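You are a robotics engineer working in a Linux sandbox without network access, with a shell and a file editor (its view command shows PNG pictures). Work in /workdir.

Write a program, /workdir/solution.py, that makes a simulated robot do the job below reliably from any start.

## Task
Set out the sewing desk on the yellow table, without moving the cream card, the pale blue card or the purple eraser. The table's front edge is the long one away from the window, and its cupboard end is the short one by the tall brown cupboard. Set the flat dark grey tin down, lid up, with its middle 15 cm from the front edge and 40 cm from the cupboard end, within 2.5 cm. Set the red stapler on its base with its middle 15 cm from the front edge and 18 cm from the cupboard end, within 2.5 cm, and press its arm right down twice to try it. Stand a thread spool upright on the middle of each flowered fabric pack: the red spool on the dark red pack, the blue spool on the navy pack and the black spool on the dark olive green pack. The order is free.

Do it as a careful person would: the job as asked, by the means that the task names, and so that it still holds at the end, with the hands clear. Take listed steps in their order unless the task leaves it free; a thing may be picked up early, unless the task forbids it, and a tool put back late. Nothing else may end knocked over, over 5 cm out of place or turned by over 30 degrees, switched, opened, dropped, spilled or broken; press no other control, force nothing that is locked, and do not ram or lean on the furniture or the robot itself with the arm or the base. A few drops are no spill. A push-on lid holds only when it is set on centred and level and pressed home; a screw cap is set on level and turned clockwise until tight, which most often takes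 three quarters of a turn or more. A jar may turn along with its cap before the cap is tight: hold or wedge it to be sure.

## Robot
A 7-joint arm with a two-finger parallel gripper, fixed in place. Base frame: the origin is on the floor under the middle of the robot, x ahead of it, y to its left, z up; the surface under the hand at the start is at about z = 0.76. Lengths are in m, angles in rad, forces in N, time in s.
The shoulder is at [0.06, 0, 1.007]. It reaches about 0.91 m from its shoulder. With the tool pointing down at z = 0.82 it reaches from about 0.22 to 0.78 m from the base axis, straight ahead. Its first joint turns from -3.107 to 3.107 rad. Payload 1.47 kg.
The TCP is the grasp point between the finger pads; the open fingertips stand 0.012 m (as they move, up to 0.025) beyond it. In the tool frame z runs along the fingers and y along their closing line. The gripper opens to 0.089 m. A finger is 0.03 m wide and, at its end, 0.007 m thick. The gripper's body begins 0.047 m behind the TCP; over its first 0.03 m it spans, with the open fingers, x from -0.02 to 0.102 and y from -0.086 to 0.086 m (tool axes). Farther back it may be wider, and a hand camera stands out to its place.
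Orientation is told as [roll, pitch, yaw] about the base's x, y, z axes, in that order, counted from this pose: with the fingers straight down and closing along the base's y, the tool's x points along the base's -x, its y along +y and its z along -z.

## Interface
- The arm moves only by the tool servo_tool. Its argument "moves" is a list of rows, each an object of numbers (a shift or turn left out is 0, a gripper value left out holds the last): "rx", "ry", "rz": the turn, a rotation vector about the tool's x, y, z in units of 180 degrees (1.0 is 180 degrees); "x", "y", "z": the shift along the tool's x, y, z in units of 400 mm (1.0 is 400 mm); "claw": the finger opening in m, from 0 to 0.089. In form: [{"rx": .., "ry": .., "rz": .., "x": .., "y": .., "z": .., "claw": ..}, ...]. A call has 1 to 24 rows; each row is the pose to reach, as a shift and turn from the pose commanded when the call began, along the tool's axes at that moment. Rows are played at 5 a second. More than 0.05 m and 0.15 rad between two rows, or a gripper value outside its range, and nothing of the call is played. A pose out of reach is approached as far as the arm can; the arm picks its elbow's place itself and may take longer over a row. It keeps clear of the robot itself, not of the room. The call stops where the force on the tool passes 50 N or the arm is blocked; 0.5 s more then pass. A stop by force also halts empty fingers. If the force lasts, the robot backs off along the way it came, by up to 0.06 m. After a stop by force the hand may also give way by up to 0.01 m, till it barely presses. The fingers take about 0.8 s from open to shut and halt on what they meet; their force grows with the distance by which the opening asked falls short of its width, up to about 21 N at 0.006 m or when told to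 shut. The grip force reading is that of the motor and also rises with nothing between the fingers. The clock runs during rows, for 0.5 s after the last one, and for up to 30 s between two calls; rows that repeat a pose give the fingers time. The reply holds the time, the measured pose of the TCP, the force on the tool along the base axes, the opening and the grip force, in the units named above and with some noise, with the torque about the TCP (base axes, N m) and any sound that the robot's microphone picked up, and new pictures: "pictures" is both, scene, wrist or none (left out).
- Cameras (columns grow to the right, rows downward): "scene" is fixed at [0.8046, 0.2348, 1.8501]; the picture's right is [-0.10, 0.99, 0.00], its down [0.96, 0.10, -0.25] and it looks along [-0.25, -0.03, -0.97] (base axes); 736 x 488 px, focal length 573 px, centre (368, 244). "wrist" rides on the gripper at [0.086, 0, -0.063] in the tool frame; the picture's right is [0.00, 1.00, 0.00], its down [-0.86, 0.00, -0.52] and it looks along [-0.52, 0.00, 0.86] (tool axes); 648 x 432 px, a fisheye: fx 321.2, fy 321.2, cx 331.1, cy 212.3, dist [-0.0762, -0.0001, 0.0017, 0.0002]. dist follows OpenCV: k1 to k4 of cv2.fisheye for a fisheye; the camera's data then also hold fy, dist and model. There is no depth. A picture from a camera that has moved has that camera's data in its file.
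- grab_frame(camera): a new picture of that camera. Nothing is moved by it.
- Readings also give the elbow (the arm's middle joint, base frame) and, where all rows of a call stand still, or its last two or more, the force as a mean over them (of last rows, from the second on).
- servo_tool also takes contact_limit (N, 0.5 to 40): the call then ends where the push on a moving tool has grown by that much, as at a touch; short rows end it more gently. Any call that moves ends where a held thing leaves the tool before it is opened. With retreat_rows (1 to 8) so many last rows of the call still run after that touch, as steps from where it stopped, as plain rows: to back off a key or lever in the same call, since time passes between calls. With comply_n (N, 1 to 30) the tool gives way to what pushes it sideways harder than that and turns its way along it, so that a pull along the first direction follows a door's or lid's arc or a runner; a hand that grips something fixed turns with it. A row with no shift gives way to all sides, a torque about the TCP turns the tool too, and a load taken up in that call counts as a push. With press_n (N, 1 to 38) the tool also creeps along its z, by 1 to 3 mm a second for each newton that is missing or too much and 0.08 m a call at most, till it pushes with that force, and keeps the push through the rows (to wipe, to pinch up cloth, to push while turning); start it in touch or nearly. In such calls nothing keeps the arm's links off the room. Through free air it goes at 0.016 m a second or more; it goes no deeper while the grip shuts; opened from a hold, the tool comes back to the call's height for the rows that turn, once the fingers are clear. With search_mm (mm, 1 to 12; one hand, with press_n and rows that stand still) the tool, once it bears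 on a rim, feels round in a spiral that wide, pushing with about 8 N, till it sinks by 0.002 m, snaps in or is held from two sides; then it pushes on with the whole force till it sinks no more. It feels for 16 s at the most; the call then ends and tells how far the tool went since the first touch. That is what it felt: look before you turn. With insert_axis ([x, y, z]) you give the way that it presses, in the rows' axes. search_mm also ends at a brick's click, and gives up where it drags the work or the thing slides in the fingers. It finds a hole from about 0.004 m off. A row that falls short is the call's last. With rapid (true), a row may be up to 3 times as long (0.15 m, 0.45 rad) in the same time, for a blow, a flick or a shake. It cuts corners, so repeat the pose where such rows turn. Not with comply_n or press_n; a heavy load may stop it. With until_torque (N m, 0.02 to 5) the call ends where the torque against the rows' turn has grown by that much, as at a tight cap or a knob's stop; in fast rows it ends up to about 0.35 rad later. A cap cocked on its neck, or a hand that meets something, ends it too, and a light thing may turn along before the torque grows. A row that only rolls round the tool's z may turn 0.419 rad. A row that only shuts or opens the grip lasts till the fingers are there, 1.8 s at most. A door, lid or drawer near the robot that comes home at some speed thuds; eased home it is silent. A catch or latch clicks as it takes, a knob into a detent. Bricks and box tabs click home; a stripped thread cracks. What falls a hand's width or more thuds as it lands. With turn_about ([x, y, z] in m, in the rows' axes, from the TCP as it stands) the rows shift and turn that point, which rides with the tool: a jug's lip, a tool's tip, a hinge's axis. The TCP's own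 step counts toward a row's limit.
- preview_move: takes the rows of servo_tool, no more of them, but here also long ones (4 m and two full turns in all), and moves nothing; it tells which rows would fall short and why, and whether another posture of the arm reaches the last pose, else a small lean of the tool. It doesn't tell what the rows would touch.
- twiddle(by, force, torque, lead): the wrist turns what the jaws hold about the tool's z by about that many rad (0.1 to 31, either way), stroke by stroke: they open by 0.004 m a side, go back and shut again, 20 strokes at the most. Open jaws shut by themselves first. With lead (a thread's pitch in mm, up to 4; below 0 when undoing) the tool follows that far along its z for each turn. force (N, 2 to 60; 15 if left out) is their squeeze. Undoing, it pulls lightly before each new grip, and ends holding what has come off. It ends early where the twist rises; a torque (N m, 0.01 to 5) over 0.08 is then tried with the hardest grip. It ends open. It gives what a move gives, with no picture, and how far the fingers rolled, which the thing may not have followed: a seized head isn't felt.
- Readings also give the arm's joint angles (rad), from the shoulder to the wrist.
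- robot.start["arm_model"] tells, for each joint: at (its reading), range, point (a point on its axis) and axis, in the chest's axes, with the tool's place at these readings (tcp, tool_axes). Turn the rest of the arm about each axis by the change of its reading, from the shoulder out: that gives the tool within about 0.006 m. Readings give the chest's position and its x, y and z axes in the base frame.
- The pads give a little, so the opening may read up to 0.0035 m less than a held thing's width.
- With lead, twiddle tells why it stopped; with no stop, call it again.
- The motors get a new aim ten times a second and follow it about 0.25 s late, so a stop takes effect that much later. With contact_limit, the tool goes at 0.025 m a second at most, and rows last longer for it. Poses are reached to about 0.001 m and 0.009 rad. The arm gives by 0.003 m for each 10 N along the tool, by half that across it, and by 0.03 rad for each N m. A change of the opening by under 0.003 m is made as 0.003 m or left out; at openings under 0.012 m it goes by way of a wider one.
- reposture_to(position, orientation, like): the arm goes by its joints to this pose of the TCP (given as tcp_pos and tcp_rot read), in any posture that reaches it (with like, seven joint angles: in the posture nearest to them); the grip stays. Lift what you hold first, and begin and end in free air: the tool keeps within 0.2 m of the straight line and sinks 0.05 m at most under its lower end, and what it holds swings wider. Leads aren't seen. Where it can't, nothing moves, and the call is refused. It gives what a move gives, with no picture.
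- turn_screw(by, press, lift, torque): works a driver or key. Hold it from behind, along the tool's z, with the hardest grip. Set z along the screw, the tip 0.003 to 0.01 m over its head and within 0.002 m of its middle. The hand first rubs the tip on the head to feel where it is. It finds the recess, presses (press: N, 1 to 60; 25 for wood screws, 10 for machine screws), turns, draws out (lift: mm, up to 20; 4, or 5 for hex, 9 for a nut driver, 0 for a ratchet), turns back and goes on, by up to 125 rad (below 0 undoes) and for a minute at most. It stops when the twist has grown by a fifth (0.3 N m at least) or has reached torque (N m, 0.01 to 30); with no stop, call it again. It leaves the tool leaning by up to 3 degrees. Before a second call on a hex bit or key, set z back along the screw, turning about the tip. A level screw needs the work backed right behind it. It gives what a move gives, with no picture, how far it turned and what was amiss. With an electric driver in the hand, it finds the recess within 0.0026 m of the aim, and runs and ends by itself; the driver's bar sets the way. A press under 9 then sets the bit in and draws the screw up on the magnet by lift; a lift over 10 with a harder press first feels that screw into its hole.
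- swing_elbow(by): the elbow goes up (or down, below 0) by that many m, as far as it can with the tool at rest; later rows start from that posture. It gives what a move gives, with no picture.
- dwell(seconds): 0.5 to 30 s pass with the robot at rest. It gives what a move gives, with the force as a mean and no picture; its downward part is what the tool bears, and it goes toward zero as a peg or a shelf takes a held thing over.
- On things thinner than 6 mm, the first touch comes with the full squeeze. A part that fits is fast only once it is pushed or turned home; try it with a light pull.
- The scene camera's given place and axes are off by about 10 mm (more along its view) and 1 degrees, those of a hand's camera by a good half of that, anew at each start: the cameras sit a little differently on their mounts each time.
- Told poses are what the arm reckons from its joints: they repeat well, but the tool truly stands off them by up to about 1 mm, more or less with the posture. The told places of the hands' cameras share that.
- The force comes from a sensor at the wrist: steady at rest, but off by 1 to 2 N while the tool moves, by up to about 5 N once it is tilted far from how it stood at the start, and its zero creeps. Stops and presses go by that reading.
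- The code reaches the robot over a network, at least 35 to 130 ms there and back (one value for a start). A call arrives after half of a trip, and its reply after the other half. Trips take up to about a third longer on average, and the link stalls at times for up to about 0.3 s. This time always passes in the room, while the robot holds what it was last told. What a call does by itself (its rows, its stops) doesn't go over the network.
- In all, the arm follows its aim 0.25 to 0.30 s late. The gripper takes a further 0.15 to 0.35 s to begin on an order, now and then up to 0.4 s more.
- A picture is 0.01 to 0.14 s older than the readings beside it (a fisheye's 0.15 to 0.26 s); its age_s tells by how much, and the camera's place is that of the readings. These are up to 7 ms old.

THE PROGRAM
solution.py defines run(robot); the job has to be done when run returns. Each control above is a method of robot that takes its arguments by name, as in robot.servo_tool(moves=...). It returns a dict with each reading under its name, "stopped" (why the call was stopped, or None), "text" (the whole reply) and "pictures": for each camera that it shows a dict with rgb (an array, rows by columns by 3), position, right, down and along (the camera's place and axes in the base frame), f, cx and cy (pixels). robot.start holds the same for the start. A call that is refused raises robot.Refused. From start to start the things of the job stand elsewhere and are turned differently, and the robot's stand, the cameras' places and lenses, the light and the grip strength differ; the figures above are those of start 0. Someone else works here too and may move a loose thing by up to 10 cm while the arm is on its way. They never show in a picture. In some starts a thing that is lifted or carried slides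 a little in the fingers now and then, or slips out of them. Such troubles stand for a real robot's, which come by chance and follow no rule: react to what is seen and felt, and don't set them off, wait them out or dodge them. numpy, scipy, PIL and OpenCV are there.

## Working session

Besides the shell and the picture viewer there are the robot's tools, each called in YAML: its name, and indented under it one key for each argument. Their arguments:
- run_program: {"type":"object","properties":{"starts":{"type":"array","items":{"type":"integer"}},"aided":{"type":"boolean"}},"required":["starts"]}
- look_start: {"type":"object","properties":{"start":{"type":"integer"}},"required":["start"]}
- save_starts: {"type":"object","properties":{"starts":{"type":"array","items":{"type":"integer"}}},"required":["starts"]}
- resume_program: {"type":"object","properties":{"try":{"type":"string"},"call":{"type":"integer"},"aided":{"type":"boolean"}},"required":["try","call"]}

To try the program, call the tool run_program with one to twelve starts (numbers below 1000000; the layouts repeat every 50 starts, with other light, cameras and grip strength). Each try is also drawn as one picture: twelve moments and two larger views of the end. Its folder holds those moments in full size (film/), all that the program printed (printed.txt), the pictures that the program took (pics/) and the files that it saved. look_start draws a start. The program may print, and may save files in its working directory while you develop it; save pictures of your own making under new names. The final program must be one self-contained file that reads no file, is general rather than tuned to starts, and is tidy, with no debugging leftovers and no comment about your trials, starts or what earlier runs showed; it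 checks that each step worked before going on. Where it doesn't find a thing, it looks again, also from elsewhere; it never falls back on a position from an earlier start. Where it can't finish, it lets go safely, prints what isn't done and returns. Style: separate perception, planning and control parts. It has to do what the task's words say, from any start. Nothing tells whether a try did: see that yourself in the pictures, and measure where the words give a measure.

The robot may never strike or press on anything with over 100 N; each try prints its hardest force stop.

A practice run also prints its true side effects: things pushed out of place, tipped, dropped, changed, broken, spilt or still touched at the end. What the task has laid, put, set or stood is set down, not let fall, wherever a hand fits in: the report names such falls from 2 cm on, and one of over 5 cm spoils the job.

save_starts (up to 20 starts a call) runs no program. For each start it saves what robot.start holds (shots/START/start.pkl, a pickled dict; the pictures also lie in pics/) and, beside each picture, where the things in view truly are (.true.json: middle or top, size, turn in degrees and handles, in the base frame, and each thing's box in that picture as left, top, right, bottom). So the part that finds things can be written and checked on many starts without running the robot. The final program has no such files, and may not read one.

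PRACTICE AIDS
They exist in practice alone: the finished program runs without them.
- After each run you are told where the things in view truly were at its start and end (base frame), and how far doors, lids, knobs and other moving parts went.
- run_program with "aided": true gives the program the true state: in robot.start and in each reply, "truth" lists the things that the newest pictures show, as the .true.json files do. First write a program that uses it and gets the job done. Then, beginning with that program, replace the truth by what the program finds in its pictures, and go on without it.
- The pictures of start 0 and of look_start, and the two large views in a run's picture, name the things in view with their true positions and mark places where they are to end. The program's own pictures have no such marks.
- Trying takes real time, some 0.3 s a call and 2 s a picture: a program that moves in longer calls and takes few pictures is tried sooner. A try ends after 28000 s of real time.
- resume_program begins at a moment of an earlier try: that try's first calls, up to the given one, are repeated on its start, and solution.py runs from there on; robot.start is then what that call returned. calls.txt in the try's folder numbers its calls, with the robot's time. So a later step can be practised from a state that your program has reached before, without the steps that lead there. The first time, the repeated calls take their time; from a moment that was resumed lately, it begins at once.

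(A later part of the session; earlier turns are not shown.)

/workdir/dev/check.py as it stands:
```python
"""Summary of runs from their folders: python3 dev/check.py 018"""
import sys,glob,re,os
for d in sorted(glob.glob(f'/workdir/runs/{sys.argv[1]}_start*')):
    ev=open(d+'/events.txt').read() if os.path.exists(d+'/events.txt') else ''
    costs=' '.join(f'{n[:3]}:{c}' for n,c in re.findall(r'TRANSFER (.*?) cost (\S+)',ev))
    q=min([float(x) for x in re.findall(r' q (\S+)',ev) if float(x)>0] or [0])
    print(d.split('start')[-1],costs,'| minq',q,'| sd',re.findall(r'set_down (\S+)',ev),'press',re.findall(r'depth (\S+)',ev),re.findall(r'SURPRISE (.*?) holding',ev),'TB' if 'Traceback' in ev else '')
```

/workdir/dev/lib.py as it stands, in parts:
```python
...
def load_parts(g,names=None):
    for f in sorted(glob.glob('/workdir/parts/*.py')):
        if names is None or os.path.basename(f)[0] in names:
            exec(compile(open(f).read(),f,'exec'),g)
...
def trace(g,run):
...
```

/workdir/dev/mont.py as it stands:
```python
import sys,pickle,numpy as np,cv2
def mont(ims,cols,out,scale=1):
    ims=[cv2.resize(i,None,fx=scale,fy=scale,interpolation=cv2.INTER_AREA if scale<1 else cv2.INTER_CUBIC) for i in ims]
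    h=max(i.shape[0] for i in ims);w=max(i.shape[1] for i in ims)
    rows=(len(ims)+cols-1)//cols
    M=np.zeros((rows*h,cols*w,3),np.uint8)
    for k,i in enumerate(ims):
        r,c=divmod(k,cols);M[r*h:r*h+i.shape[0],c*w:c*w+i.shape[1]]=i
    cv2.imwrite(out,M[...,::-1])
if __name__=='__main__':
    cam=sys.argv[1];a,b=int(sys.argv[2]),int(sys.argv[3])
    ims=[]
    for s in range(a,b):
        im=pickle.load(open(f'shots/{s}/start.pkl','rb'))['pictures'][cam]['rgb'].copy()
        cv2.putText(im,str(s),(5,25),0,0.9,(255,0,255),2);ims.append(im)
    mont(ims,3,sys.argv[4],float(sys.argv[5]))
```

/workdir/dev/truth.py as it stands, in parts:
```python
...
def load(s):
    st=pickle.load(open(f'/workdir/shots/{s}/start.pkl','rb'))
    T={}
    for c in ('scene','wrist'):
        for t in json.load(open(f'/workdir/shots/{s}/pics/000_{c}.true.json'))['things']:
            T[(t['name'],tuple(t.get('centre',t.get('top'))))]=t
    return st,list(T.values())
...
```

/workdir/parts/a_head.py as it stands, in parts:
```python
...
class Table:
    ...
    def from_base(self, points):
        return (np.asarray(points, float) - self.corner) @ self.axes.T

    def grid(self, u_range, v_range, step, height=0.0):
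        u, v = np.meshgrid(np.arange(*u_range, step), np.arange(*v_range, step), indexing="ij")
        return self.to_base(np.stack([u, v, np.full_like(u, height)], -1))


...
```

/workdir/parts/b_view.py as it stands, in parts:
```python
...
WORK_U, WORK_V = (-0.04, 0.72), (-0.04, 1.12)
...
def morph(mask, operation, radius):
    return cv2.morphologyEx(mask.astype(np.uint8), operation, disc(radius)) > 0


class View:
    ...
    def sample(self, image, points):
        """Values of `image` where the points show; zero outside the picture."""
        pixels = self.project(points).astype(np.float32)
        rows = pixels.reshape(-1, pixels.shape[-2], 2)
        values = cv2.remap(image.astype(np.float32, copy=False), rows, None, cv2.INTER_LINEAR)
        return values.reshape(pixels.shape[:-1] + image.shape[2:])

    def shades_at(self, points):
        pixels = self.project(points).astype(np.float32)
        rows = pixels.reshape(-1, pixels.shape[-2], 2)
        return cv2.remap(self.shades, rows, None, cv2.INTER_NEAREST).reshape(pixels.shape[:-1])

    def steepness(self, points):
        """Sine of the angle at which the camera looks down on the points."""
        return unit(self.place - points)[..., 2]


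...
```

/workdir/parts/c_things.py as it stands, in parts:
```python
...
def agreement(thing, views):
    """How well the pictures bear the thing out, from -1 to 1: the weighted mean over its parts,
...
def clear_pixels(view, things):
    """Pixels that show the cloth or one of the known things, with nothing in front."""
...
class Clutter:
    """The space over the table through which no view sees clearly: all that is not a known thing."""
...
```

run_program:
  starts: [409,415,416,417,421,427,429,430,431,433,434,435]
  aided: true

```text
start 409: the program ran to its end; ended at 360 s after 214 calls; force stops 0; side effects: none; picture: runs/018_start409/film.png
truly, at the start (base frame, m): button tin middle [0.537, 0.516, 0.771], turned -55.0 degrees; yellow table top [0.4, 0.57, 0.76], turned -90.0 degrees; stapler middle [0.315, 0.138, 0.776], turned -70.0 degrees; stapler arm middle [0.316, 0.137, 0.801], turned to -0.0 degrees (shut 0.0, open 9.0); thread spool middle [0.529, -0.028, 0.781], turned 77.0 degrees; red fabric pack middle [0.725, 0.015, 0.766], turned -72.0 degrees; thread spool middle [0.594, 0.29, 0.781], turned -7.0 degrees; navy fabric pack middle [0.613, 0.082, 0.773], turned -85.0 degrees; thread spool middle [0.713, 0.43, 0.781], turned 36.0 degrees; olive fabric pack middle [0.765, 0.166, 0.766], turned -68.0 degrees; cream gift card middle [0.304, 0.35, 0.76], turned 128.0 degrees; blue gift card middle [0.415, 0.648, 0.76], turned -10.0 degrees; eraser middle [0.417, -0.038, 0.766], turned 161.0 degrees; dream catcher kit middle [0.609, -0.164, 0.86], turned -90.0 degrees; colouring kit middle [0.663, -0.134, 0.891], turned -91.0 degrees; scratch art kit middle [0.634, -0.168, 0.867], turned -91.0 degrees
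truly, at the end (base frame, m): button tin middle [0.392, 0.112, 0.771], turned -90.0 degrees; yellow table top [0.4, 0.57, 0.76], turned -90.0 degrees; stapler middle [0.387, -0.108, 0.776], turned -30.0 degrees; stapler arm middle [0.388, -0.108, 0.801], turned to -0.0 degrees (shut 0.0, open 9.0); thread spool middle [0.724, 0.014, 0.794], turned 122.0 degrees; red fabric pack middle [0.725, 0.015, 0.766], turned -72.0 degrees; thread spool middle [0.611, 0.085, 0.801], turned -2.0 degrees; navy fabric pack middle [0.613, 0.082, 0.773], turned -85.0 degrees; thread spool middle [0.766, 0.167, 0.794], turned 22.0 degrees; olive fabric pack middle [0.765, 0.166, 0.766], turned -68.0 degrees; cream gift card middle [0.304, 0.35, 0.76], turned 128.0 degrees; blue gift card middle [0.415, 0.648, 0.76], turned -10.0 degrees; eraser middle [0.417, -0.038, 0.766], turned 161.0 degrees; button tin lid middle [0.392, 0.112, 0.788], turned to -0.0 degrees (shut 0.0, open 110.0)
truly, parts that move: stapler arm turns from 0 (shut) to 9 (open) degrees: -0 at the start, -0 to 9 on the way, -0 at the end; button tin lid turns from 0 (shut) to 110 (open) degrees: -0 at the start, -0 to 0.8 on the way, -0 at the end; kitchen scale tare button slides from 0 (shut) to 2 (open) mm: -0 at the start, -0 to -0 on the way, -0 at the end
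Looking again: the stapler is not where it should be
The sewing desk is set out.

start 415: the program ran to its end; ended at 374 s after 208 calls; force stops 0; side effects: none; picture: runs/018_start415/film.png
truly, at the start (base frame, m): button tin middle [0.506, 0.336, 0.771], turned -55.0 degrees; yellow table top [0.4, 0.57, 0.76], turned -90.0 degrees; stapler middle [0.309, 0.142, 0.776], turned -70.0 degrees; stapler arm middle [0.31, 0.141, 0.801], turned to -0.0 degrees (shut 0.0, open 9.0); thread spool middle [0.523, -0.036, 0.781], turned 98.0 degrees; red fabric pack middle [0.725, 0.015, 0.766], turned -72.0 degrees; thread spool middle [0.609, 0.264, 0.781], turned -83.0 degrees; navy fabric pack middle [0.613, 0.082, 0.773], turned -85.0 degrees; thread spool middle [0.671, 0.41, 0.781], turned 77.0 degrees; olive fabric pack middle [0.765, 0.166, 0.766], turned -68.0 degrees; cream gift card middle [0.314, 0.331, 0.76], turned 26.0 degrees; blue gift card middle [0.495, 0.487, 0.76], turned 166.0 degrees; eraser middle [0.348, -0.044, 0.766], turned -49.0 degrees; button tin lid middle [0.506, 0.336, 0.788], turned to -0.0 degrees (shut 0.0, open 110.0); pink sewing kit middle [0.727, 0.304, 0.764], turned -90.0 degrees
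truly, at the end (base frame, m): button tin middle [0.388, 0.112, 0.771], turned 0.0 degrees; yellow table top [0.4, 0.57, 0.76], turned -90.0 degrees; stapler middle [0.39, -0.111, 0.776], turned -150.0 degrees; stapler arm middle [0.389, -0.112, 0.801], turned to -0.0 degrees (shut 0.0, open 9.0); thread spool middle [0.725, 0.014, 0.794], turned 90.0 degrees; red fabric pack middle [0.725, 0.015, 0.766], turned -72.0 degrees; thread spool middle [0.612, 0.083, 0.801], turned -101.0 degrees; navy fabric pack middle [0.613, 0.082, 0.773], turned -85.0 degrees; thread spool middle [0.765, 0.165, 0.794], turned 58.0 degrees; olive fabric pack middle [0.765, 0.166, 0.766], turned -68.0 degrees; cream gift card middle [0.314, 0.331, 0.76], turned 26.0 degrees; blue gift card middle [0.495, 0.487, 0.76], turned 166.0 degrees; eraser middle [0.348, -0.044, 0.766], turned -49.0 degrees; button tin lid middle [0.388, 0.112, 0.788], turned to -0.0 degrees (shut 0.0, open 110.0)
truly, parts that move: stapler arm turns from 0 (shut) to 9 (open) degrees: -0 at the start, -0 to 9 on the way, -0 at the end; button tin lid turns from 0 (shut) to 110 (open) degrees: -0 at the start, -0 to 1.4 on the way, -0 at the end; kitchen scale tare button slides from 0 (shut) to 2 (open) mm: -0 at the start, -0 to -0 on the way, -0 at the end
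Looking again: the red spool is not where it should be
The sewing desk is set out.

start 416: the program ran to its end; ended at 314 s after 182 calls; force stops 0; side effects: none; picture: runs/018_start416/film.png
truly, at the start (base frame, m): button tin middle [0.42, 0.298, 0.771], turned -55.0 degrees; yellow table top [0.35, 0.37, 0.76], turned -90.0 degrees; stapler middle [0.471, 0.097, 0.776], turned -70.0 degrees; stapler arm middle [0.472, 0.096, 0.801], turned to -0.0 degrees (shut 0.0, open 9.0); thread spool middle [0.442, -0.185, 0.781], turned -11.0 degrees; red fabric pack middle [0.675, -0.185, 0.766], turned -72.0 degrees; thread spool middle [0.552, 0.071, 0.781], turned -93.0 degrees; navy fabric pack middle [0.563, -0.118, 0.773], turned -85.0 degrees; thread spool middle [0.716, 0.253, 0.781], turned -100.0 degrees; olive fabric pack middle [0.715, -0.034, 0.766], turned -68.0 degrees; cream gift card middle [0.238, 0.083, 0.76], turned -103.0 degrees; blue gift card middle [0.331, 0.562, 0.76], turned -18.0 degrees; eraser middle [0.443, -0.342, 0.766], turned -104.0 degrees; pink sewing kit middle [0.677, 0.104, 0.764], turned -90.0 degrees; button tin lid middle [0.42, 0.298, 0.788], turned to -0.0 degrees (shut 0.0, open 110.0); colouring kit middle [0.613, -0.334, 0.891], turned -91.0 degrees
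truly, at the end (base frame, m): button tin middle [0.342, -0.094, 0.771], turned 180.0 degrees; yellow table top [0.35, 0.37, 0.76], turned -90.0 degrees; stapler middle [0.34, -0.309, 0.776], turned -60.0 degrees; stapler arm middle [0.341, -0.31, 0.801], turned to -0.0 degrees (shut 0.0, open 9.0); thread spool middle [0.675, -0.185, 0.794], turned -41.0 degrees; red fabric pack middle [0.675, -0.185, 0.766], turned -72.0 degrees; thread spool middle [0.563, -0.117, 0.801], turned -112.0 degrees; navy fabric pack middle [0.563, -0.118, 0.773], turned -85.0 degrees; thread spool middle [0.717, -0.035, 0.794], turned -115.0 degrees; olive fabric pack middle [0.715, -0.034, 0.766], turned -68.0 degrees; cream gift card middle [0.238, 0.083, 0.76], turned -103.0 degrees; blue gift card middle [0.331, 0.562, 0.76], turned -18.0 degrees; eraser middle [0.443, -0.342, 0.766], turned -104.0 degrees; button tin lid middle [0.342, -0.093, 0.788], turned to -0.0 degrees (shut 0.0, open 110.0)
truly, parts that move: stapler arm turns from 0 (shut) to 9 (open) degrees: -0 at the start, -0 to 9 on the way, -0 at the end; button tin lid turns from 0 (shut) to 110 (open) degrees: -0 at the start, -0 to 1.1 on the way, -0 at the end; kitchen scale tare button slides from 0 (shut) to 2 (open) mm: -0 at the start, -0 to -0 on the way, -0 at the end
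The sewing desk is set out.

start 417: the program ran to its end; ended at 303 s after 182 calls; force stops 0; side effects: none; picture: runs/018_start417/film.png
truly, at the start (base frame, m): button tin middle [0.47, 0.187, 0.771], turned -55.0 degrees; yellow table top [0.45, 0.52, 0.76], turned -90.0 degrees; stapler middle [0.436, 0.025, 0.776], turned -70.0 degrees; stapler arm middle [0.436, 0.024, 0.801], turned to -0.0 degrees (shut 0.0, open 9.0); thread spool middle [0.55, -0.06, 0.781], turned -90.0 degrees; red fabric pack middle [0.775, -0.035, 0.766], turned -72.0 degrees; thread spool middle [0.597, 0.183, 0.781], turned 14.0 degrees; navy fabric pack middle [0.663, 0.032, 0.773], turned -85.0 degrees; thread spool middle [0.682, 0.387, 0.781], turned 20.0 degrees; olive fabric pack middle [0.815, 0.116, 0.766], turned -68.0 degrees; cream gift card middle [0.406, 0.428, 0.76], turned 6.0 degrees; blue gift card middle [0.446, 0.553, 0.76], turned 19.0 degrees; eraser middle [0.56, -0.17, 0.766], turned -31.0 degrees; dream catcher kit middle [0.659, -0.214, 0.86], turned -90.0 degrees; colouring kit middle [0.713, -0.184, 0.891], turned -91.0 degrees; scratch art kit middle [0.684, -0.218, 0.867], turned -91.0 degrees
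truly, at the end (base frame, m): button tin middle [0.439, 0.064, 0.771], turned 0.0 degrees; yellow table top [0.45, 0.52, 0.76], turned -90.0 degrees; stapler middle [0.44, -0.158, 0.776], turned -45.0 degrees; stapler arm middle [0.441, -0.159, 0.801], turned to -0.0 degrees (shut 0.0, open 9.0); thread spool middle [0.776, -0.035, 0.794], turned -30.0 degrees; red fabric pack middle [0.775, -0.035, 0.766], turned -72.0 degrees; thread spool middle [0.663, 0.035, 0.801], turned -5.0 degrees; navy fabric pack middle [0.663, 0.032, 0.773], turned -85.0 degrees; thread spool middle [0.815, 0.117, 0.794], turned 6.0 degrees; olive fabric pack middle [0.815, 0.116, 0.766], turned -68.0 degrees; cream gift card middle [0.406, 0.428, 0.76], turned 6.0 degrees; blue gift card middle [0.446, 0.553, 0.76], turned 19.0 degrees; eraser middle [0.56, -0.17, 0.766], turned -31.0 degrees; button tin lid middle [0.439, 0.064, 0.788], turned to -0.0 degrees (shut 0.0, open 110.0)
truly, parts that move: stapler arm turns from 0 (shut) to 9 (open) degrees: -0 at the start, -0 to 9 on the way, -0 at the end; button tin lid turns from 0 (shut) to 110 (open) degrees: -0 at the start, -0 to 1.3 on the way, -0 at the end
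The sewing desk is set out.

start 421: the program ran to its end; ended at 308 s after 185 calls; force stops 0; side effects: none; picture: runs/018_start421/film.png
truly, at the start (base frame, m): button tin middle [0.29, 0.186, 0.771], turned -55.0 degrees; yellow table top [0.35, 0.27, 0.76], turned -90.0 degrees; stapler middle [0.305, -0.184, 0.776], turned -70.0 degrees; stapler arm middle [0.305, -0.185, 0.801], turned to -0.0 degrees (shut 0.0, open 9.0); thread spool middle [0.486, -0.387, 0.781], turned -129.0 degrees; red fabric pack middle [0.675, -0.285, 0.766], turned -72.0 degrees; thread spool middle [0.528, -0.011, 0.781], turned -114.0 degrees; navy fabric pack middle [0.563, -0.218, 0.773], turned -85.0 degrees; thread spool middle [0.786, 0.106, 0.781], turned -94.0 degrees; olive fabric pack middle [0.715, -0.134, 0.766], turned -68.0 degrees; cream gift card middle [0.281, 0.042, 0.76], turned 52.0 degrees; blue gift card middle [0.275, 0.421, 0.76], turned 9.0 degrees; eraser middle [0.347, -0.463, 0.766], turned 153.0 degrees; button tin lid middle [0.29, 0.186, 0.788], turned to -0.0 degrees (shut 0.0, open 110.0); pink sewing kit middle [0.677, 0.004, 0.764], turned -90.0 degrees
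truly, at the end (base frame, m): button tin middle [0.34, -0.188, 0.771], turned -45.0 degrees; yellow table top [0.35, 0.27, 0.76], turned -90.0 degrees; stapler middle [0.35, -0.398, 0.776], turned -45.0 degrees; stapler arm middle [0.351, -0.399, 0.801], turned to -0.0 degrees (shut 0.0, open 9.0); thread spool middle [0.674, -0.285, 0.794], turned -174.0 degrees; red fabric pack middle [0.675, -0.285, 0.766], turned -72.0 degrees; thread spool middle [0.562, -0.216, 0.801], turned -132.0 degrees; navy fabric pack middle [0.563, -0.218, 0.773], turned -85.0 degrees; thread spool middle [0.715, -0.133, 0.794], turned -94.0 degrees; olive fabric pack middle [0.715, -0.134, 0.766], turned -68.0 degrees; cream gift card middle [0.281, 0.042, 0.76], turned 52.0 degrees; blue gift card middle [0.275, 0.421, 0.76], turned 9.0 degrees; eraser middle [0.347, -0.463, 0.766], turned 153.0 degrees; button tin lid middle [0.34, -0.188, 0.788], turned to -0.0 degrees (shut 0.0, open 110.0)
truly, parts that move: stapler arm turns from 0 (shut) to 9 (open) degrees: -0 at the start, -0 to 9 on the way, -0 at the end; button tin lid turns from 0 (shut) to 110 (open) degrees: -0 at the start, -0 to 0.8 on the way, -0 at the end; kitchen scale tare button slides from 0 (shut) to 2 (open) mm: -0 at the start, -0 to -0 on the way, -0 at the end
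The sewing desk is set out.

start 427: the program ran to its end; ended at 307 s after 180 calls; force stops 0; side effects: none; picture: runs/018_start427/film.png
truly, at the start (base frame, m): button tin middle [0.547, 0.431, 0.771], turned -55.0 degrees; yellow table top [0.45, 0.57, 0.76], turned -90.0 degrees; stapler middle [0.384, 0.144, 0.776], turned -70.0 degrees; stapler arm middle [0.385, 0.143, 0.801], turned to -0.0 degrees (shut 0.0, open 9.0); thread spool middle [0.55, -0.01, 0.781], turned -90.0 degrees; red fabric pack middle [0.775, 0.015, 0.766], turned -72.0 degrees; thread spool middle [0.666, 0.312, 0.781], turned -1.0 degrees; navy fabric pack middle [0.663, 0.082, 0.773], turned -85.0 degrees; thread spool middle [0.659, 0.407, 0.781], turned -54.0 degrees; olive fabric pack middle [0.815, 0.166, 0.766], turned -68.0 degrees; cream gift card middle [0.362, 0.376, 0.76], turned -143.0 degrees; blue gift card middle [0.483, 0.681, 0.76], turned 75.0 degrees; eraser middle [0.483, -0.072, 0.766], turned -163.0 degrees; button tin lid middle [0.547, 0.431, 0.788], turned to -0.0 degrees (shut 0.0, open 110.0)
truly, at the end (base frame, m): yellow table top [0.45, 0.57, 0.76], turned -90.0 degrees; stapler middle [0.439, -0.123, 0.776], turned 179.0 degrees; stapler arm middle [0.438, -0.123, 0.801], turned to -0.0 degrees (shut 0.0, open 9.0); thread spool middle [0.776, 0.016, 0.794], turned -31.0 degrees; red fabric pack middle [0.775, 0.015, 0.766], turned -72.0 degrees; thread spool middle [0.663, 0.083, 0.801], turned -34.0 degrees; navy fabric pack middle [0.663, 0.082, 0.773], turned -85.0 degrees; thread spool middle [0.817, 0.166, 0.794], turned -69.0 degrees; olive fabric pack middle [0.815, 0.166, 0.766], turned -68.0 degrees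; cream gift card middle [0.362, 0.376, 0.76], turned -143.0 degrees; blue gift card middle [0.483, 0.681, 0.76], turned 75.0 degrees; eraser middle [0.483, -0.072, 0.766], turned -163.0 degrees; button tin lid middle [0.441, 0.108, 0.789], turned to 0.0 degrees (shut 0.0, open 110.0)
truly, parts that move: stapler arm turns from 0 (shut) to 9 (open) degrees: -0 at the start, -0 to 9 on the way, -0 at the end; button tin lid turns from 0 (shut) to 110 (open) degrees: -0 at the start, -0 to 1.2 on the way, 0 at the end
The sewing desk is set out.

start 429: the program ran to its end; ended at 408 s after 209 calls; force stops 0; side effects: none; picture: runs/018_start429/film.png
truly, at the start (base frame, m): button tin middle [0.386, 0.36, 0.771], turned -55.0 degrees; yellow table top [0.4, 0.47, 0.76], turned -90.0 degrees; stapler middle [0.323, 0.103, 0.776], turned -70.0 degrees; stapler arm middle [0.324, 0.102, 0.801], turned to -0.0 degrees (shut 0.0, open 9.0); thread spool middle [0.536, -0.138, 0.781], turned 14.0 degrees; red fabric pack middle [0.725, -0.085, 0.766], turned -72.0 degrees; thread spool middle [0.557, 0.136, 0.781], turned 171.0 degrees; navy fabric pack middle [0.613, -0.018, 0.773], turned -85.0 degrees; thread spool middle [0.683, 0.338, 0.781], turned -117.0 degrees; olive fabric pack middle [0.765, 0.066, 0.766], turned -68.0 degrees; cream gift card middle [0.274, 0.256, 0.76], turned -87.0 degrees; blue gift card middle [0.413, 0.573, 0.76], turned -77.0 degrees; eraser middle [0.287, -0.274, 0.766], turned 174.0 degrees; button tin lid middle [0.386, 0.36, 0.788], turned to -0.0 degrees (shut 0.0, open 110.0); weighing bowl middle [0.585, 0.58, 0.783], turned -90.0 degrees
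truly, at the end (base frame, m): yellow table top [0.4, 0.47, 0.76], turned -90.0 degrees; stapler middle [0.39, -0.21, 0.776], turned 180.0 degrees; stapler arm middle [0.388, -0.21, 0.801], turned to -0.0 degrees (shut 0.0, open 9.0); thread spool middle [0.725, -0.085, 0.794], turned 78.0 degrees; red fabric pack middle [0.725, -0.085, 0.766], turned -72.0 degrees; thread spool middle [0.612, -0.016, 0.801], turned 156.0 degrees; navy fabric pack middle [0.613, -0.018, 0.773], turned -85.0 degrees; thread spool middle [0.765, 0.067, 0.794], turned -176.0 degrees; olive fabric pack middle [0.765, 0.066, 0.766], turned -68.0 degrees; cream gift card middle [0.274, 0.256, 0.76], turned -87.0 degrees; blue gift card middle [0.413, 0.573, 0.76], turned -77.0 degrees; eraser middle [0.287, -0.274, 0.766], turned 174.0 degrees; button tin lid middle [0.392, 0.01, 0.789], turned to 0.4 degrees (shut 0.0, open 110.0)
truly, parts that move: stapler arm turns from 0 (shut) to 9 (open) degrees: -0 at the start, -0 to 9 on the way, -0 at the end; button tin lid turns from 0 (shut) to 110 (open) degrees: -0 at the start, -0 to 2.6 on the way, 0.4 at the end; kitchen scale tare button slides from 0 (shut) to 2 (open) mm: -0 at the start, -0 to -0 on the way, -0 at the end
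Looking again: the red spool is not where it should be
The sewing desk is set out.

start 430: the program ran to its end; ended at 319 s after 186 calls; force stops 0; side effects: none; picture: runs/018_start430/film.png
truly, at the start (base frame, m): button tin middle [0.429, 0.097, 0.771], turned -55.0 degrees; yellow table top [0.35, 0.27, 0.76], turned -90.0 degrees; stapler middle [0.287, -0.176, 0.776], turned -70.0 degrees; stapler arm middle [0.287, -0.177, 0.801], turned to -0.0 degrees (shut 0.0, open 9.0); thread spool middle [0.45, -0.31, 0.781], turned -90.0 degrees; red fabric pack middle [0.675, -0.285, 0.766], turned -72.0 degrees; thread spool middle [0.57, -0.002, 0.781], turned 61.0 degrees; navy fabric pack middle [0.563, -0.218, 0.773], turned -85.0 degrees; thread spool middle [0.775, 0.08, 0.781], turned 91.0 degrees; olive fabric pack middle [0.715, -0.134, 0.766], turned -68.0 degrees; cream gift card middle [0.25, 0.045, 0.76], turned -54.0 degrees; blue gift card middle [0.35, 0.262, 0.76], turned -178.0 degrees; eraser middle [0.21, -0.489, 0.766], turned -131.0 degrees; button tin lid middle [0.429, 0.097, 0.788], turned to -0.0 degrees (shut 0.0, open 110.0); pink sewing kit middle [0.677, 0.004, 0.764], turned -90.0 degrees; colouring kit middle [0.613, -0.434, 0.891], turned -91.0 degrees
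truly, at the end (base frame, m): button tin middle [0.343, -0.19, 0.771], turned -45.0 degrees; yellow table top [0.35, 0.27, 0.76], turned -90.0 degrees; stapler middle [0.341, -0.41, 0.776], turned 15.0 degrees; stapler arm middle [0.342, -0.409, 0.801], turned to -0.0 degrees (shut 0.0, open 9.0); thread spool middle [0.676, -0.285, 0.794], turned -16.0 degrees; red fabric pack middle [0.675, -0.285, 0.766], turned -72.0 degrees; thread spool middle [0.562, -0.215, 0.801], turned 45.0 degrees; navy fabric pack middle [0.563, -0.218, 0.773], turned -85.0 degrees; thread spool middle [0.717, -0.133, 0.794], turned 9.0 degrees; olive fabric pack middle [0.715, -0.134, 0.766], turned -68.0 degrees; cream gift card middle [0.25, 0.045, 0.76], turned -54.0 degrees; blue gift card middle [0.35, 0.262, 0.76], turned -178.0 degrees; eraser middle [0.21, -0.489, 0.766], turned -131.0 degrees; button tin lid middle [0.343, -0.19, 0.788], turned to -0.0 degrees (shut 0.0, open 110.0)
truly, parts that move: stapler arm turns from 0 (shut) to 9 (open) degrees: -0 at the start, -0 to 9 on the way, -0 at the end; button tin lid turns from 0 (shut) to 110 (open) degrees: -0 at the start, -0 to 0.7 on the way, -0 at the end
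The sewing desk is set out.

start 431: the program ran to its end; ended at 357 s after 213 calls; force stops 0; side effects: none; picture: runs/018_start431/film.png
truly, at the start (base frame, m): button tin middle [0.45, 0.402, 0.771], turned -55.0 degrees; yellow table top [0.4, 0.57, 0.76], turned -90.0 degrees; stapler middle [0.432, 0.115, 0.776], turned -70.0 degrees; stapler arm middle [0.433, 0.114, 0.801], turned to -0.0 degrees (shut 0.0, open 9.0); thread spool middle [0.5, -0.01, 0.781], turned -90.0 degrees; red fabric pack middle [0.725, 0.015, 0.766], turned -72.0 degrees; thread spool middle [0.565, 0.257, 0.781], turned -137.0 degrees; navy fabric pack middle [0.613, 0.082, 0.773], turned -85.0 degrees; thread spool middle [0.755, 0.42, 0.781], turned 12.0 degrees; olive fabric pack middle [0.765, 0.166, 0.766], turned -68.0 degrees; cream gift card middle [0.333, 0.431, 0.76], turned 100.0 degrees; blue gift card middle [0.419, 0.538, 0.76], turned -179.0 degrees; eraser middle [0.445, -0.017, 0.766], turned 95.0 degrees; dream catcher kit middle [0.609, -0.164, 0.86], turned -90.0 degrees; colouring kit middle [0.663, -0.134, 0.891], turned -91.0 degrees; scratch art kit middle [0.634, -0.168, 0.867], turned -91.0 degrees
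truly, at the end (base frame, m): button tin middle [0.392, 0.107, 0.771], turned -150.0 degrees; yellow table top [0.4, 0.57, 0.76], turned -90.0 degrees; stapler middle [0.39, -0.111, 0.776], turned 15.0 degrees; stapler arm middle [0.391, -0.111, 0.801], turned to -0.0 degrees (shut 0.0, open 9.0); thread spool middle [0.725, 0.015, 0.794], turned -86.0 degrees; red fabric pack middle [0.725, 0.015, 0.766], turned -72.0 degrees; thread spool middle [0.612, 0.084, 0.801], turned -153.0 degrees; navy fabric pack middle [0.613, 0.082, 0.773], turned -85.0 degrees; thread spool middle [0.767, 0.167, 0.794], turned -3.0 degrees; olive fabric pack middle [0.765, 0.166, 0.766], turned -68.0 degrees; cream gift card middle [0.333, 0.431, 0.76], turned 100.0 degrees; blue gift card middle [0.419, 0.538, 0.76], turned -179.0 degrees; eraser middle [0.445, -0.017, 0.766], turned 95.0 degrees; button tin lid middle [0.392, 0.108, 0.788], turned to 0.0 degrees (shut 0.0, open 110.0)
truly, parts that move: stapler arm turns from 0 (shut) to 9 (open) degrees: -0 at the start, -0 to 9 on the way, -0 at the end; button tin lid turns from 0 (shut) to 110 (open) degrees: -0 at the start, -0 to 1.2 on the way, 0 at the end; kitchen scale tare button slides from 0 (shut) to 2 (open) mm: -0 at the start, -0 to -0 on the way, -0 at the end
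Looking again: the red spool is not where it should be
The sewing desk is set out.

start 433: the program ran to its end; ended at 347 s after 206 calls; force stops 0; side effects: none; picture: runs/018_start433/film.png
truly, at the start (base frame, m): button tin middle [0.393, 0.38, 0.771], turned -55.0 degrees; yellow table top [0.4, 0.52, 0.76], turned -90.0 degrees; stapler middle [0.441, 0.125, 0.776], turned -70.0 degrees; stapler arm middle [0.442, 0.124, 0.801], turned to -0.0 degrees (shut 0.0, open 9.0); thread spool middle [0.5, -0.06, 0.781], turned -90.0 degrees; red fabric pack middle [0.725, -0.035, 0.766], turned -72.0 degrees; thread spool middle [0.554, 0.233, 0.781], turned -29.0 degrees; navy fabric pack middle [0.613, 0.032, 0.773], turned -85.0 degrees; thread spool middle [0.627, 0.356, 0.781], turned -171.0 degrees; olive fabric pack middle [0.765, 0.116, 0.766], turned -68.0 degrees; cream gift card middle [0.268, 0.359, 0.76], turned -95.0 degrees; blue gift card middle [0.32, 0.737, 0.76], turned -180.0 degrees; eraser middle [0.35, -0.229, 0.766], turned -159.0 degrees; button tin lid middle [0.393, 0.38, 0.788], turned to -0.0 degrees (shut 0.0, open 110.0); pink sewing kit middle [0.727, 0.254, 0.764], turned -90.0 degrees
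truly, at the end (base frame, m): button tin middle [0.391, 0.058, 0.771], turned -150.0 degrees; yellow table top [0.4, 0.52, 0.76], turned -90.0 degrees; stapler middle [0.392, -0.16, 0.776], turned -15.0 degrees; stapler arm middle [0.394, -0.16, 0.801], turned to -0.0 degrees (shut 0.0, open 9.0); thread spool middle [0.727, -0.035, 0.794], turned -76.0 degrees; red fabric pack middle [0.725, -0.035, 0.766], turned -72.0 degrees; thread spool middle [0.611, 0.035, 0.801], turned -62.0 degrees; navy fabric pack middle [0.613, 0.032, 0.773], turned -85.0 degrees; thread spool middle [0.766, 0.116, 0.794], turned 174.0 degrees; olive fabric pack middle [0.765, 0.116, 0.766], turned -68.0 degrees; cream gift card middle [0.268, 0.359, 0.76], turned -95.0 degrees; blue gift card middle [0.32, 0.737, 0.76], turned -180.0 degrees; eraser middle [0.35, -0.229, 0.766], turned -159.0 degrees; button tin lid middle [0.39, 0.058, 0.788], turned to -0.0 degrees (shut 0.0, open 110.0)
truly, parts that move: stapler arm turns from 0 (shut) to 9 (open) degrees: -0 at the start, -0 to 9 on the way, -0 at the end; button tin lid turns from 0 (shut) to 110 (open) degrees: -0 at the start, -0 to 0.9 on the way, -0 at the end
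Looking again: the red spool is not where it should be
The sewing desk is set out.

start 434: the program ran to its end; ended at 305 s after 182 calls; force stops 0; side effects: none; picture: runs/018_start434/film.png
truly, at the start (base frame, m): button tin middle [0.534, 0.422, 0.771], turned -55.0 degrees; yellow table top [0.4, 0.57, 0.76], turned -90.0 degrees; stapler middle [0.404, 0.045, 0.776], turned -70.0 degrees; stapler arm middle [0.404, 0.044, 0.801], turned to -0.0 degrees (shut 0.0, open 9.0); thread spool middle [0.521, -0.028, 0.781], turned 7.0 degrees; red fabric pack middle [0.725, 0.015, 0.766], turned -72.0 degrees; thread spool middle [0.615, 0.297, 0.781], turned -14.0 degrees; navy fabric pack middle [0.613, 0.082, 0.773], turned -85.0 degrees; thread spool middle [0.646, 0.404, 0.781], turned 18.0 degrees; olive fabric pack middle [0.765, 0.166, 0.766], turned -68.0 degrees; cream gift card middle [0.295, 0.312, 0.76], turned 103.0 degrees; blue gift card middle [0.405, 0.555, 0.76], turned 12.0 degrees; eraser middle [0.367, -0.148, 0.766], turned -10.0 degrees; button tin lid middle [0.534, 0.422, 0.788], turned to -0.0 degrees (shut 0.0, open 110.0); pink sewing kit middle [0.727, 0.304, 0.764], turned -90.0 degrees; colouring kit middle [0.663, -0.134, 0.891], turned -91.0 degrees
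truly, at the end (base frame, m): button tin middle [0.39, 0.107, 0.771], turned -150.0 degrees; yellow table top [0.4, 0.57, 0.76], turned -90.0 degrees; stapler middle [0.394, -0.099, 0.776], turned -30.0 degrees; stapler arm middle [0.395, -0.1, 0.801], turned to -0.0 degrees (shut 0.0, open 9.0); thread spool middle [0.725, 0.014, 0.794], turned 23.0 degrees; red fabric pack middle [0.725, 0.015, 0.766], turned -72.0 degrees; thread spool middle [0.612, 0.082, 0.801], turned -45.0 degrees; navy fabric pack middle [0.613, 0.082, 0.773], turned -85.0 degrees; thread spool middle [0.767, 0.166, 0.794], turned 3.0 degrees; olive fabric pack middle [0.765, 0.166, 0.766], turned -68.0 degrees; cream gift card middle [0.295, 0.312, 0.76], turned 103.0 degrees; blue gift card middle [0.405, 0.555, 0.76], turned 12.0 degrees; eraser middle [0.367, -0.148, 0.766], turned -10.0 degrees; button tin lid middle [0.39, 0.107, 0.788], turned to -0.0 degrees (shut 0.0, open 110.0)
truly, parts that move: stapler arm turns from 0 (shut) to 9 (open) degrees: -0 at the start, -0 to 9 on the way, -0 at the end; button tin lid turns from 0 (shut) to 110 (open) degrees: -0 at the start, -0 to 0.6 on the way, -0 at the end
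The sewing desk is set out.

start 435: the program ran to its end; ended at 313 s after 182 calls; force stops 0; side effects: none; picture: runs/018_start435/film.png
truly, at the start (base frame, m): button tin middle [0.52, 0.504, 0.771], turned -55.0 degrees; yellow table top [0.4, 0.57, 0.76], turned -90.0 degrees; stapler middle [0.365, 0.28, 0.776], turned -70.0 degrees; stapler arm middle [0.366, 0.279, 0.801], turned to -0.0 degrees (shut 0.0, open 9.0); thread spool middle [0.525, -0.054, 0.781], turned 17.0 degrees; red fabric pack middle [0.725, 0.015, 0.766], turned -72.0 degrees; thread spool middle [0.574, 0.295, 0.781], turned -31.0 degrees; navy fabric pack middle [0.613, 0.082, 0.773], turned -85.0 degrees; thread spool middle [0.722, 0.441, 0.781], turned -22.0 degrees; olive fabric pack middle [0.765, 0.166, 0.766], turned -68.0 degrees; cream gift card middle [0.273, 0.321, 0.76], turned -90.0 degrees; blue gift card middle [0.397, 0.665, 0.76], turned 121.0 degrees; eraser middle [0.286, -0.13, 0.766], turned -147.0 degrees; button tin lid middle [0.52, 0.504, 0.788], turned to -0.0 degrees (shut 0.0, open 110.0)
truly, at the end (base frame, m): button tin middle [0.393, 0.11, 0.771], turned -90.0 degrees; yellow table top [0.4, 0.57, 0.76], turned -90.0 degrees; stapler middle [0.391, -0.111, 0.776], turned -135.0 degrees; stapler arm middle [0.39, -0.112, 0.801], turned to -0.0 degrees (shut 0.0, open 9.0); thread spool middle [0.726, 0.016, 0.794], turned 17.0 degrees; red fabric pack middle [0.725, 0.015, 0.766], turned -72.0 degrees; thread spool middle [0.612, 0.084, 0.801], turned -64.0 degrees; navy fabric pack middle [0.613, 0.082, 0.773], turned -85.0 degrees; thread spool middle [0.766, 0.166, 0.794], turned -37.0 degrees; olive fabric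 pack middle [0.765, 0.166, 0.766], turned -68.0 degrees; cream gift card middle [0.273, 0.321, 0.76], turned -90.0 degrees; blue gift card middle [0.397, 0.665, 0.76], turned 121.0 degrees; eraser middle [0.286, -0.13, 0.766], turned -147.0 degrees; button tin lid middle [0.393, 0.11, 0.788], turned to -0.0 degrees (shut 0.0, open 110.0)
truly, parts that move: stapler arm turns from 0 (shut) to 9 (open) degrees: -0 at the start, -0 to 9 on the way, -0 at the end; button tin lid turns from 0 (shut) to 110 (open) degrees: -0 at the start, -0 to 1.3 on the way, -0 at the end; kitchen scale tare button slides from 0 (shut) to 2 (open) mm: -0 at the start, -0 to -0 on the way, -0 at the end
The sewing desk is set out.
```

```bash
cd /workdir && python3 dev/check.py 018 && for s in 409 415 429 431 433; do echo == $s; grep -B2 -A1 SURPRISE runs/018_start$s/events.txt | sed -e 's/tinn:[^ ]* //; s/erar.*olik:[^ ]* //' | cut -c1-130; grep LOOK runs/018_start$s/events.txt | head -1 | grep -o "star:[^ ]*\|redl:[^ ]*" | xargs; done; grep -A8 "TRANSFER tin" runs/018_start429/events.txt | cut -c1-120; python3 - <<'E'
import pickle
for s in (427,429):
    L=pickle.load(open(f'/workdir/runs/018_start{s}/trace.pkl','rb'))['log']
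    for i,l in enumerate(L):
        t=[(x['name'][-3:],x['centre'],x.get('tilt')) for x in l['truth'] or [] if 'tin' in x['name']]
        if i>12 and l['cam']=='wrist' and t!=globals().get('last') and len(t)==2: print(s,i,l['tag'],t); last=t
E
```

```text
409 red:3.3 sta:0.4 sta:0.3 tin:4.6 bla:0.6 blu:0.1 | minq 0.57 | sd ['0.9', '0.2', '0.1', '2.9', '2.4'] press ['11.8', '11.8'] ['the stapler is not where it should be'] 
415 red:2.5 red:3.7 sta:0.3 tin:0.3 bla:0.4 blu:0.1 | minq 0.81 | sd ['2.8', '0.0', '-0.1', '4.9', '3.9'] press ['11.7', '12.1'] ['the red spool is not where it should be'] 
416 red:4.5 sta:0.4 tin:0.3 bla:0.4 blu:0.1 | minq 0.55 | sd ['2.1', '0.4', '1.0', '3.4', '3.8'] press ['12.8', '12.8'] [] 
417 red:4.2 sta:0.3 tin:0.2 bla:0.7 blu:0.1 | minq 0.58 | sd ['1.9', '-0.2', '0.6', '3.0', '6.5'] press ['11.8', '11.8'] [] 
421 red:3.8 sta:0.8 tin:0.4 bla:0.4 blu:0.1 | minq 0.56 | sd ['0.6', '0.1', '0.0', '2.3', '7.9'] press ['11.9', '12.1'] [] 
427 red:2.7 sta:1.3 tin:0.3 bla:1.0 blu:0.1 | minq 0.72 | sd ['-0.0', '0.0', '0.7', '4.2', '7.8'] press ['14.4', '14.5'] [] 
429 red:3.3 bla:6.0 blu:0.1 sta:12.1 red:15.6 tin:49.5 | minq 0.63 | sd ['3.6', '2.4', '0.3', '0.9', '4.0'] press ['12.4', '12.3'] ['the red spool is not where it should be'] 
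430 red:2.5 sta:0.3 tin:0.2 bla:0.6 blu:0.1 | minq 0.63 | sd ['-0.6', '0.5', '-0.1', '2.3', '6.8'] press ['10.8', '10.7'] [] 
431 red:3.4 red:2.5 sta:0.4 tin:0.3 bla:1.0 blu:0.1 | minq 0.67 | sd ['0.7', '0.7', '0.3', '3.5', '3.6'] press ['11.7', '11.7'] ['the red spool is not where it should be'] 
433 red:1.9 red:1.5 sta:0.3 tin:0.3 bla:0.4 blu:0.1 | minq 0.44 | sd ['0.8', '0.4', '0.4', '2.9', '9.0'] press ['12.1', '11.9'] ['the red spool is not where it should be'] 
434 red:2.8 sta:0.9 tin:0.3 bla:0.5 blu:0.1 | minq 0.55 | sd ['2.0', '0.7', '0.8', '3.2', '15.7'] press ['12.2', '12.3'] [] 
435 red:1.7 sta:0.3 tin:0.8 bla:0.6 blu:0.0 | minq 0.75 | sd ['-0.5', '0.0', '0.3', '3.3', '8.8'] press ['13.9', '14.0'] [] 
== 409
[80] TRANSFER stapler cost 0.4 reh 0.0 tilt 0.20>0.20 twist 1.5 0.3 goal off 0
[93]   sight stapler pic 15 moved 73.8 q 0.86
[93] SURPRISE the stapler is not where it should be holding False width 0.064
[128] LOOK pic 25 star:102,350,0 redk:485,304,0 navk:371,372,5 blal:473,719,0 redl:484,304,12 blul:354,579,0
star:75,427,0 redl:289,261,1
== 415
[32] TRANSFER red spool cost 2.5 reh 0.0 tilt 0.85>0.85 twist -1.2 -1.1 goal off 0
[50]   sight red spool pic 9 moved 0.0 q -1.00
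[50] SURPRISE the red spool is not where it should be holding False width 0.054
[88] LOOK pic 19 star:70,432,0 navk:372,372,4 blal:432,700,0 redl:250,299,0 blul:369,554,0
star:70,432,0 redl:284,254,0
== 429
[30] TRANSFER red spool cost 3.3 reh 0.0 tilt 0.85>0.85 twist -1.3 -0.9 goal off 0
[47]   sight red spool pic 9 moved 0.0 q -1.00
[47] SURPRISE the red spool is not where it should be holding False width 0.0539
[87] LOOK pic 19 star:83,492,0 navk:371,371,6 blal:443,728,0 redl:383,242,1 blul:317,526,-1
star:83,492,0 redl:296,252,0
== 431
[30] TRANSFER red spool cost 3.4 reh 0.0 tilt 0.55>0.55 twist 0.8 -1.1 goal off 0
[48]   sight red spool pic 9 moved 0.0 q -1.00
[48] SURPRISE the red spool is not where it should be holding False width 0.054
[84] LOOK pic 19 star:192,406,0 navk:372,372,4 blal:515,711,0 redl:295,222,1 blul:325,548,0
star:192,406,0 redl:260,281,-1
== 433
[30] TRANSFER red spool cost 1.9 reh 0.0 tilt 0.70>0.70 twist -2.0 -1.0 goal off 0
[48]   sight red spool pic 9 moved 0.0 q -1.00
[48] SURPRISE the red spool is not where it should be holding False width 0.0541
[85] LOOK pic 19 navk:371,372,-1 blal:387,696,0 redl:219,228,1 blul:314,573,0
star:201,466,0 redl:260,280,0
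[325] TRANSFER tin cost 49.5 reh 22.1 tilt 0.45>0.45 twist 1.4 1.8 goal off 0
[342]   sight tin pic 45 moved 1.4 q 0.91
[346]   sight tin pic 47 moved 1.0 q 0.93
[349]   closed 0.0707
[371]   set_down 4.0 push 2.63
[376]   sight tin pic 50 moved 3.2 q 0.87
[408] LOOK pic 60 tinn:152,400,0 star:151,179,0 erar:48,115,0 redk:485,304,-1 olik:525,456,-4 navk:372,371,4 blal:525,45
real 690s
427 15 93 [('tin', [0.547, 0.431, 0.771], 0), ('lid', [0.547, 0.431, 0.788], None)]
427 26 190 [('tin', [0.441, 0.108, 0.791], 1), ('lid', [0.44, 0.109, 0.81], None)]
427 28 208 [('tin', [0.441, 0.108, 0.771], 0), ('lid', [0.441, 0.108, 0.789], None)]
429 15 76 [('tin', [0.386, 0.36, 0.771], 0), ('lid', [0.386, 0.36, 0.788], None)]
429 51 384 [('tin', [0.392, 0.01, 0.771], 0), ('lid', [0.392, 0.01, 0.789], None)]
```

```bash
cd /workdir && export OMP_NUM_THREADS=1 OPENBLAS_NUM_THREADS=1 && cat > dev/t10.py <<'E'
import sys;sys.path.insert(0,'/workdir/dev')
from lib import *
load_parts(globals(),'abcd')
ims=[]
for a in sys.argv[1:]:
    run,k=a.split(':'); k=int(k)
    L,T,V,TH,looks,calls=trace(globals(),run); e=looks[k]; vs=[V(i) for i in range(e-8,e+1)]
    C=Clutter(T,vs,list(TH(k).values())); h=C.filled.sum(-1)
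    im=cv2.applyColorMap((h*6.3).clip(0,255).astype(np.uint8),cv2.COLORMAP_JET); im[h==0]=255; im=cv2.resize(im,None,fx=3,fy=3,interpolation=0)
    for t in TH(k).values():
        cv2.polylines(im,[cv2.convexHull((((T.from_base(t.points)[:,1::-1]+.04)/.008+.5)*3).astype(np.int32))],True,(0,0,0),1)
    ims.append(im)
    print(a,'tin',[round(agreement(TH(k)['tin'],[v]),2) for v in vs])
cv2.imwrite('dev/m.png',np.hstack(ims))
E
python3 dev/t10.py 018_start429:0 018_start429:1 018_start429:2
```

```text
018_start429:0 tin [np.float64(0.84), np.float64(0.9), np.float64(0.73), np.float64(0.0), np.float64(0.0), np.float64(0.87), np.float64(0.43), np.float64(0.92), np.float64(0.86)]
018_start429:1 tin [np.float64(0.83), np.float64(0.91), np.float64(0.73), np.float64(0.0), np.float64(0.0), np.float64(0.89), np.float64(0.5), np.float64(0.91), np.float64(0.87)]
018_start429:2 tin [np.float64(0.75), np.float64(0.88), np.float64(0.91), np.float64(0.0), np.float64(0.0), np.float64(0.0), np.float64(0.88), np.float64(0.83), np.float64(0.74)]
```

View /workdir/dev/m.png

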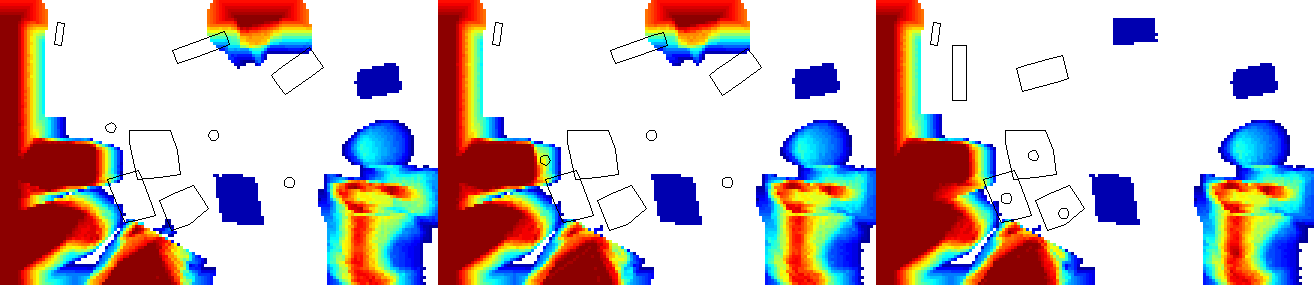

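```bash
cd /workdir && export OMP_NUM_THREADS=1 OPENBLAS_NUM_THREADS=1 && cat > dev/t11.py <<'E'
import sys;sys.path.insert(0,'/workdir/dev')
from lib import *
load_parts(globals(),'abcd')
L,T,V,TH,looks,calls=trace(globals(),'018_start429'); e=looks[0]; vs=[V(i) for i in range(e-8,e+1)]
C=Clutter(T,vs,list(TH(0).values())); clears=[clear_pixels(v,list(TH(0).values())) for v in vs]; floor=T.grid(WORK_U,WORK_V,C.STEP)
patches,count=ndimage.label(C.covered); patch=patches==patches[9,86]
band = morph(patch, cv2.MORPH_DILATE, 3) & ~morph(C.covered, cv2.MORPH_DILATE, 1); band=floor[band & (T.from_base(floor)[..., 0] > 0.004)][None]
print(patch.sum()*64e-6,T.from_base(floor[patch]).min(0),T.from_base(floor[patch]).max(0))
ims=[]
for v,c in zip(vs,clears):
    print(round((v.shades_at(band)!=HIDDEN).mean(),2),round(v.steepness(band).mean(),2),round(v.sample(c|(v.shades==HIDDEN),band).mean(),2))
    g=T.grid((-.04,.2),(.5,.8),.0015); im=(v.sample(v.colour,g)*170).clip(0,255); im2=im*(.3+.7*v.sample(c,g)[...,None]); ims.append(np.vstack([im,im2]))
cv2.imwrite('dev/m.png',np.hstack(ims)[...,::-1].astype(np.uint8))
E
python3 dev/t11.py
```

```text
0.005888 [0.008 0.592 0.   ] [0.072 0.704 0.   ]
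0.99 0.62 1.0
1.0 0.95 0.79
0.0 0.71 1.0
0.0 0.6 0.0
0.0 0.67 0.56
0.0 0.76 0.55
0.3 0.95 0.72
1.0 0.96 0.79
1.0 0.81 0.79
```

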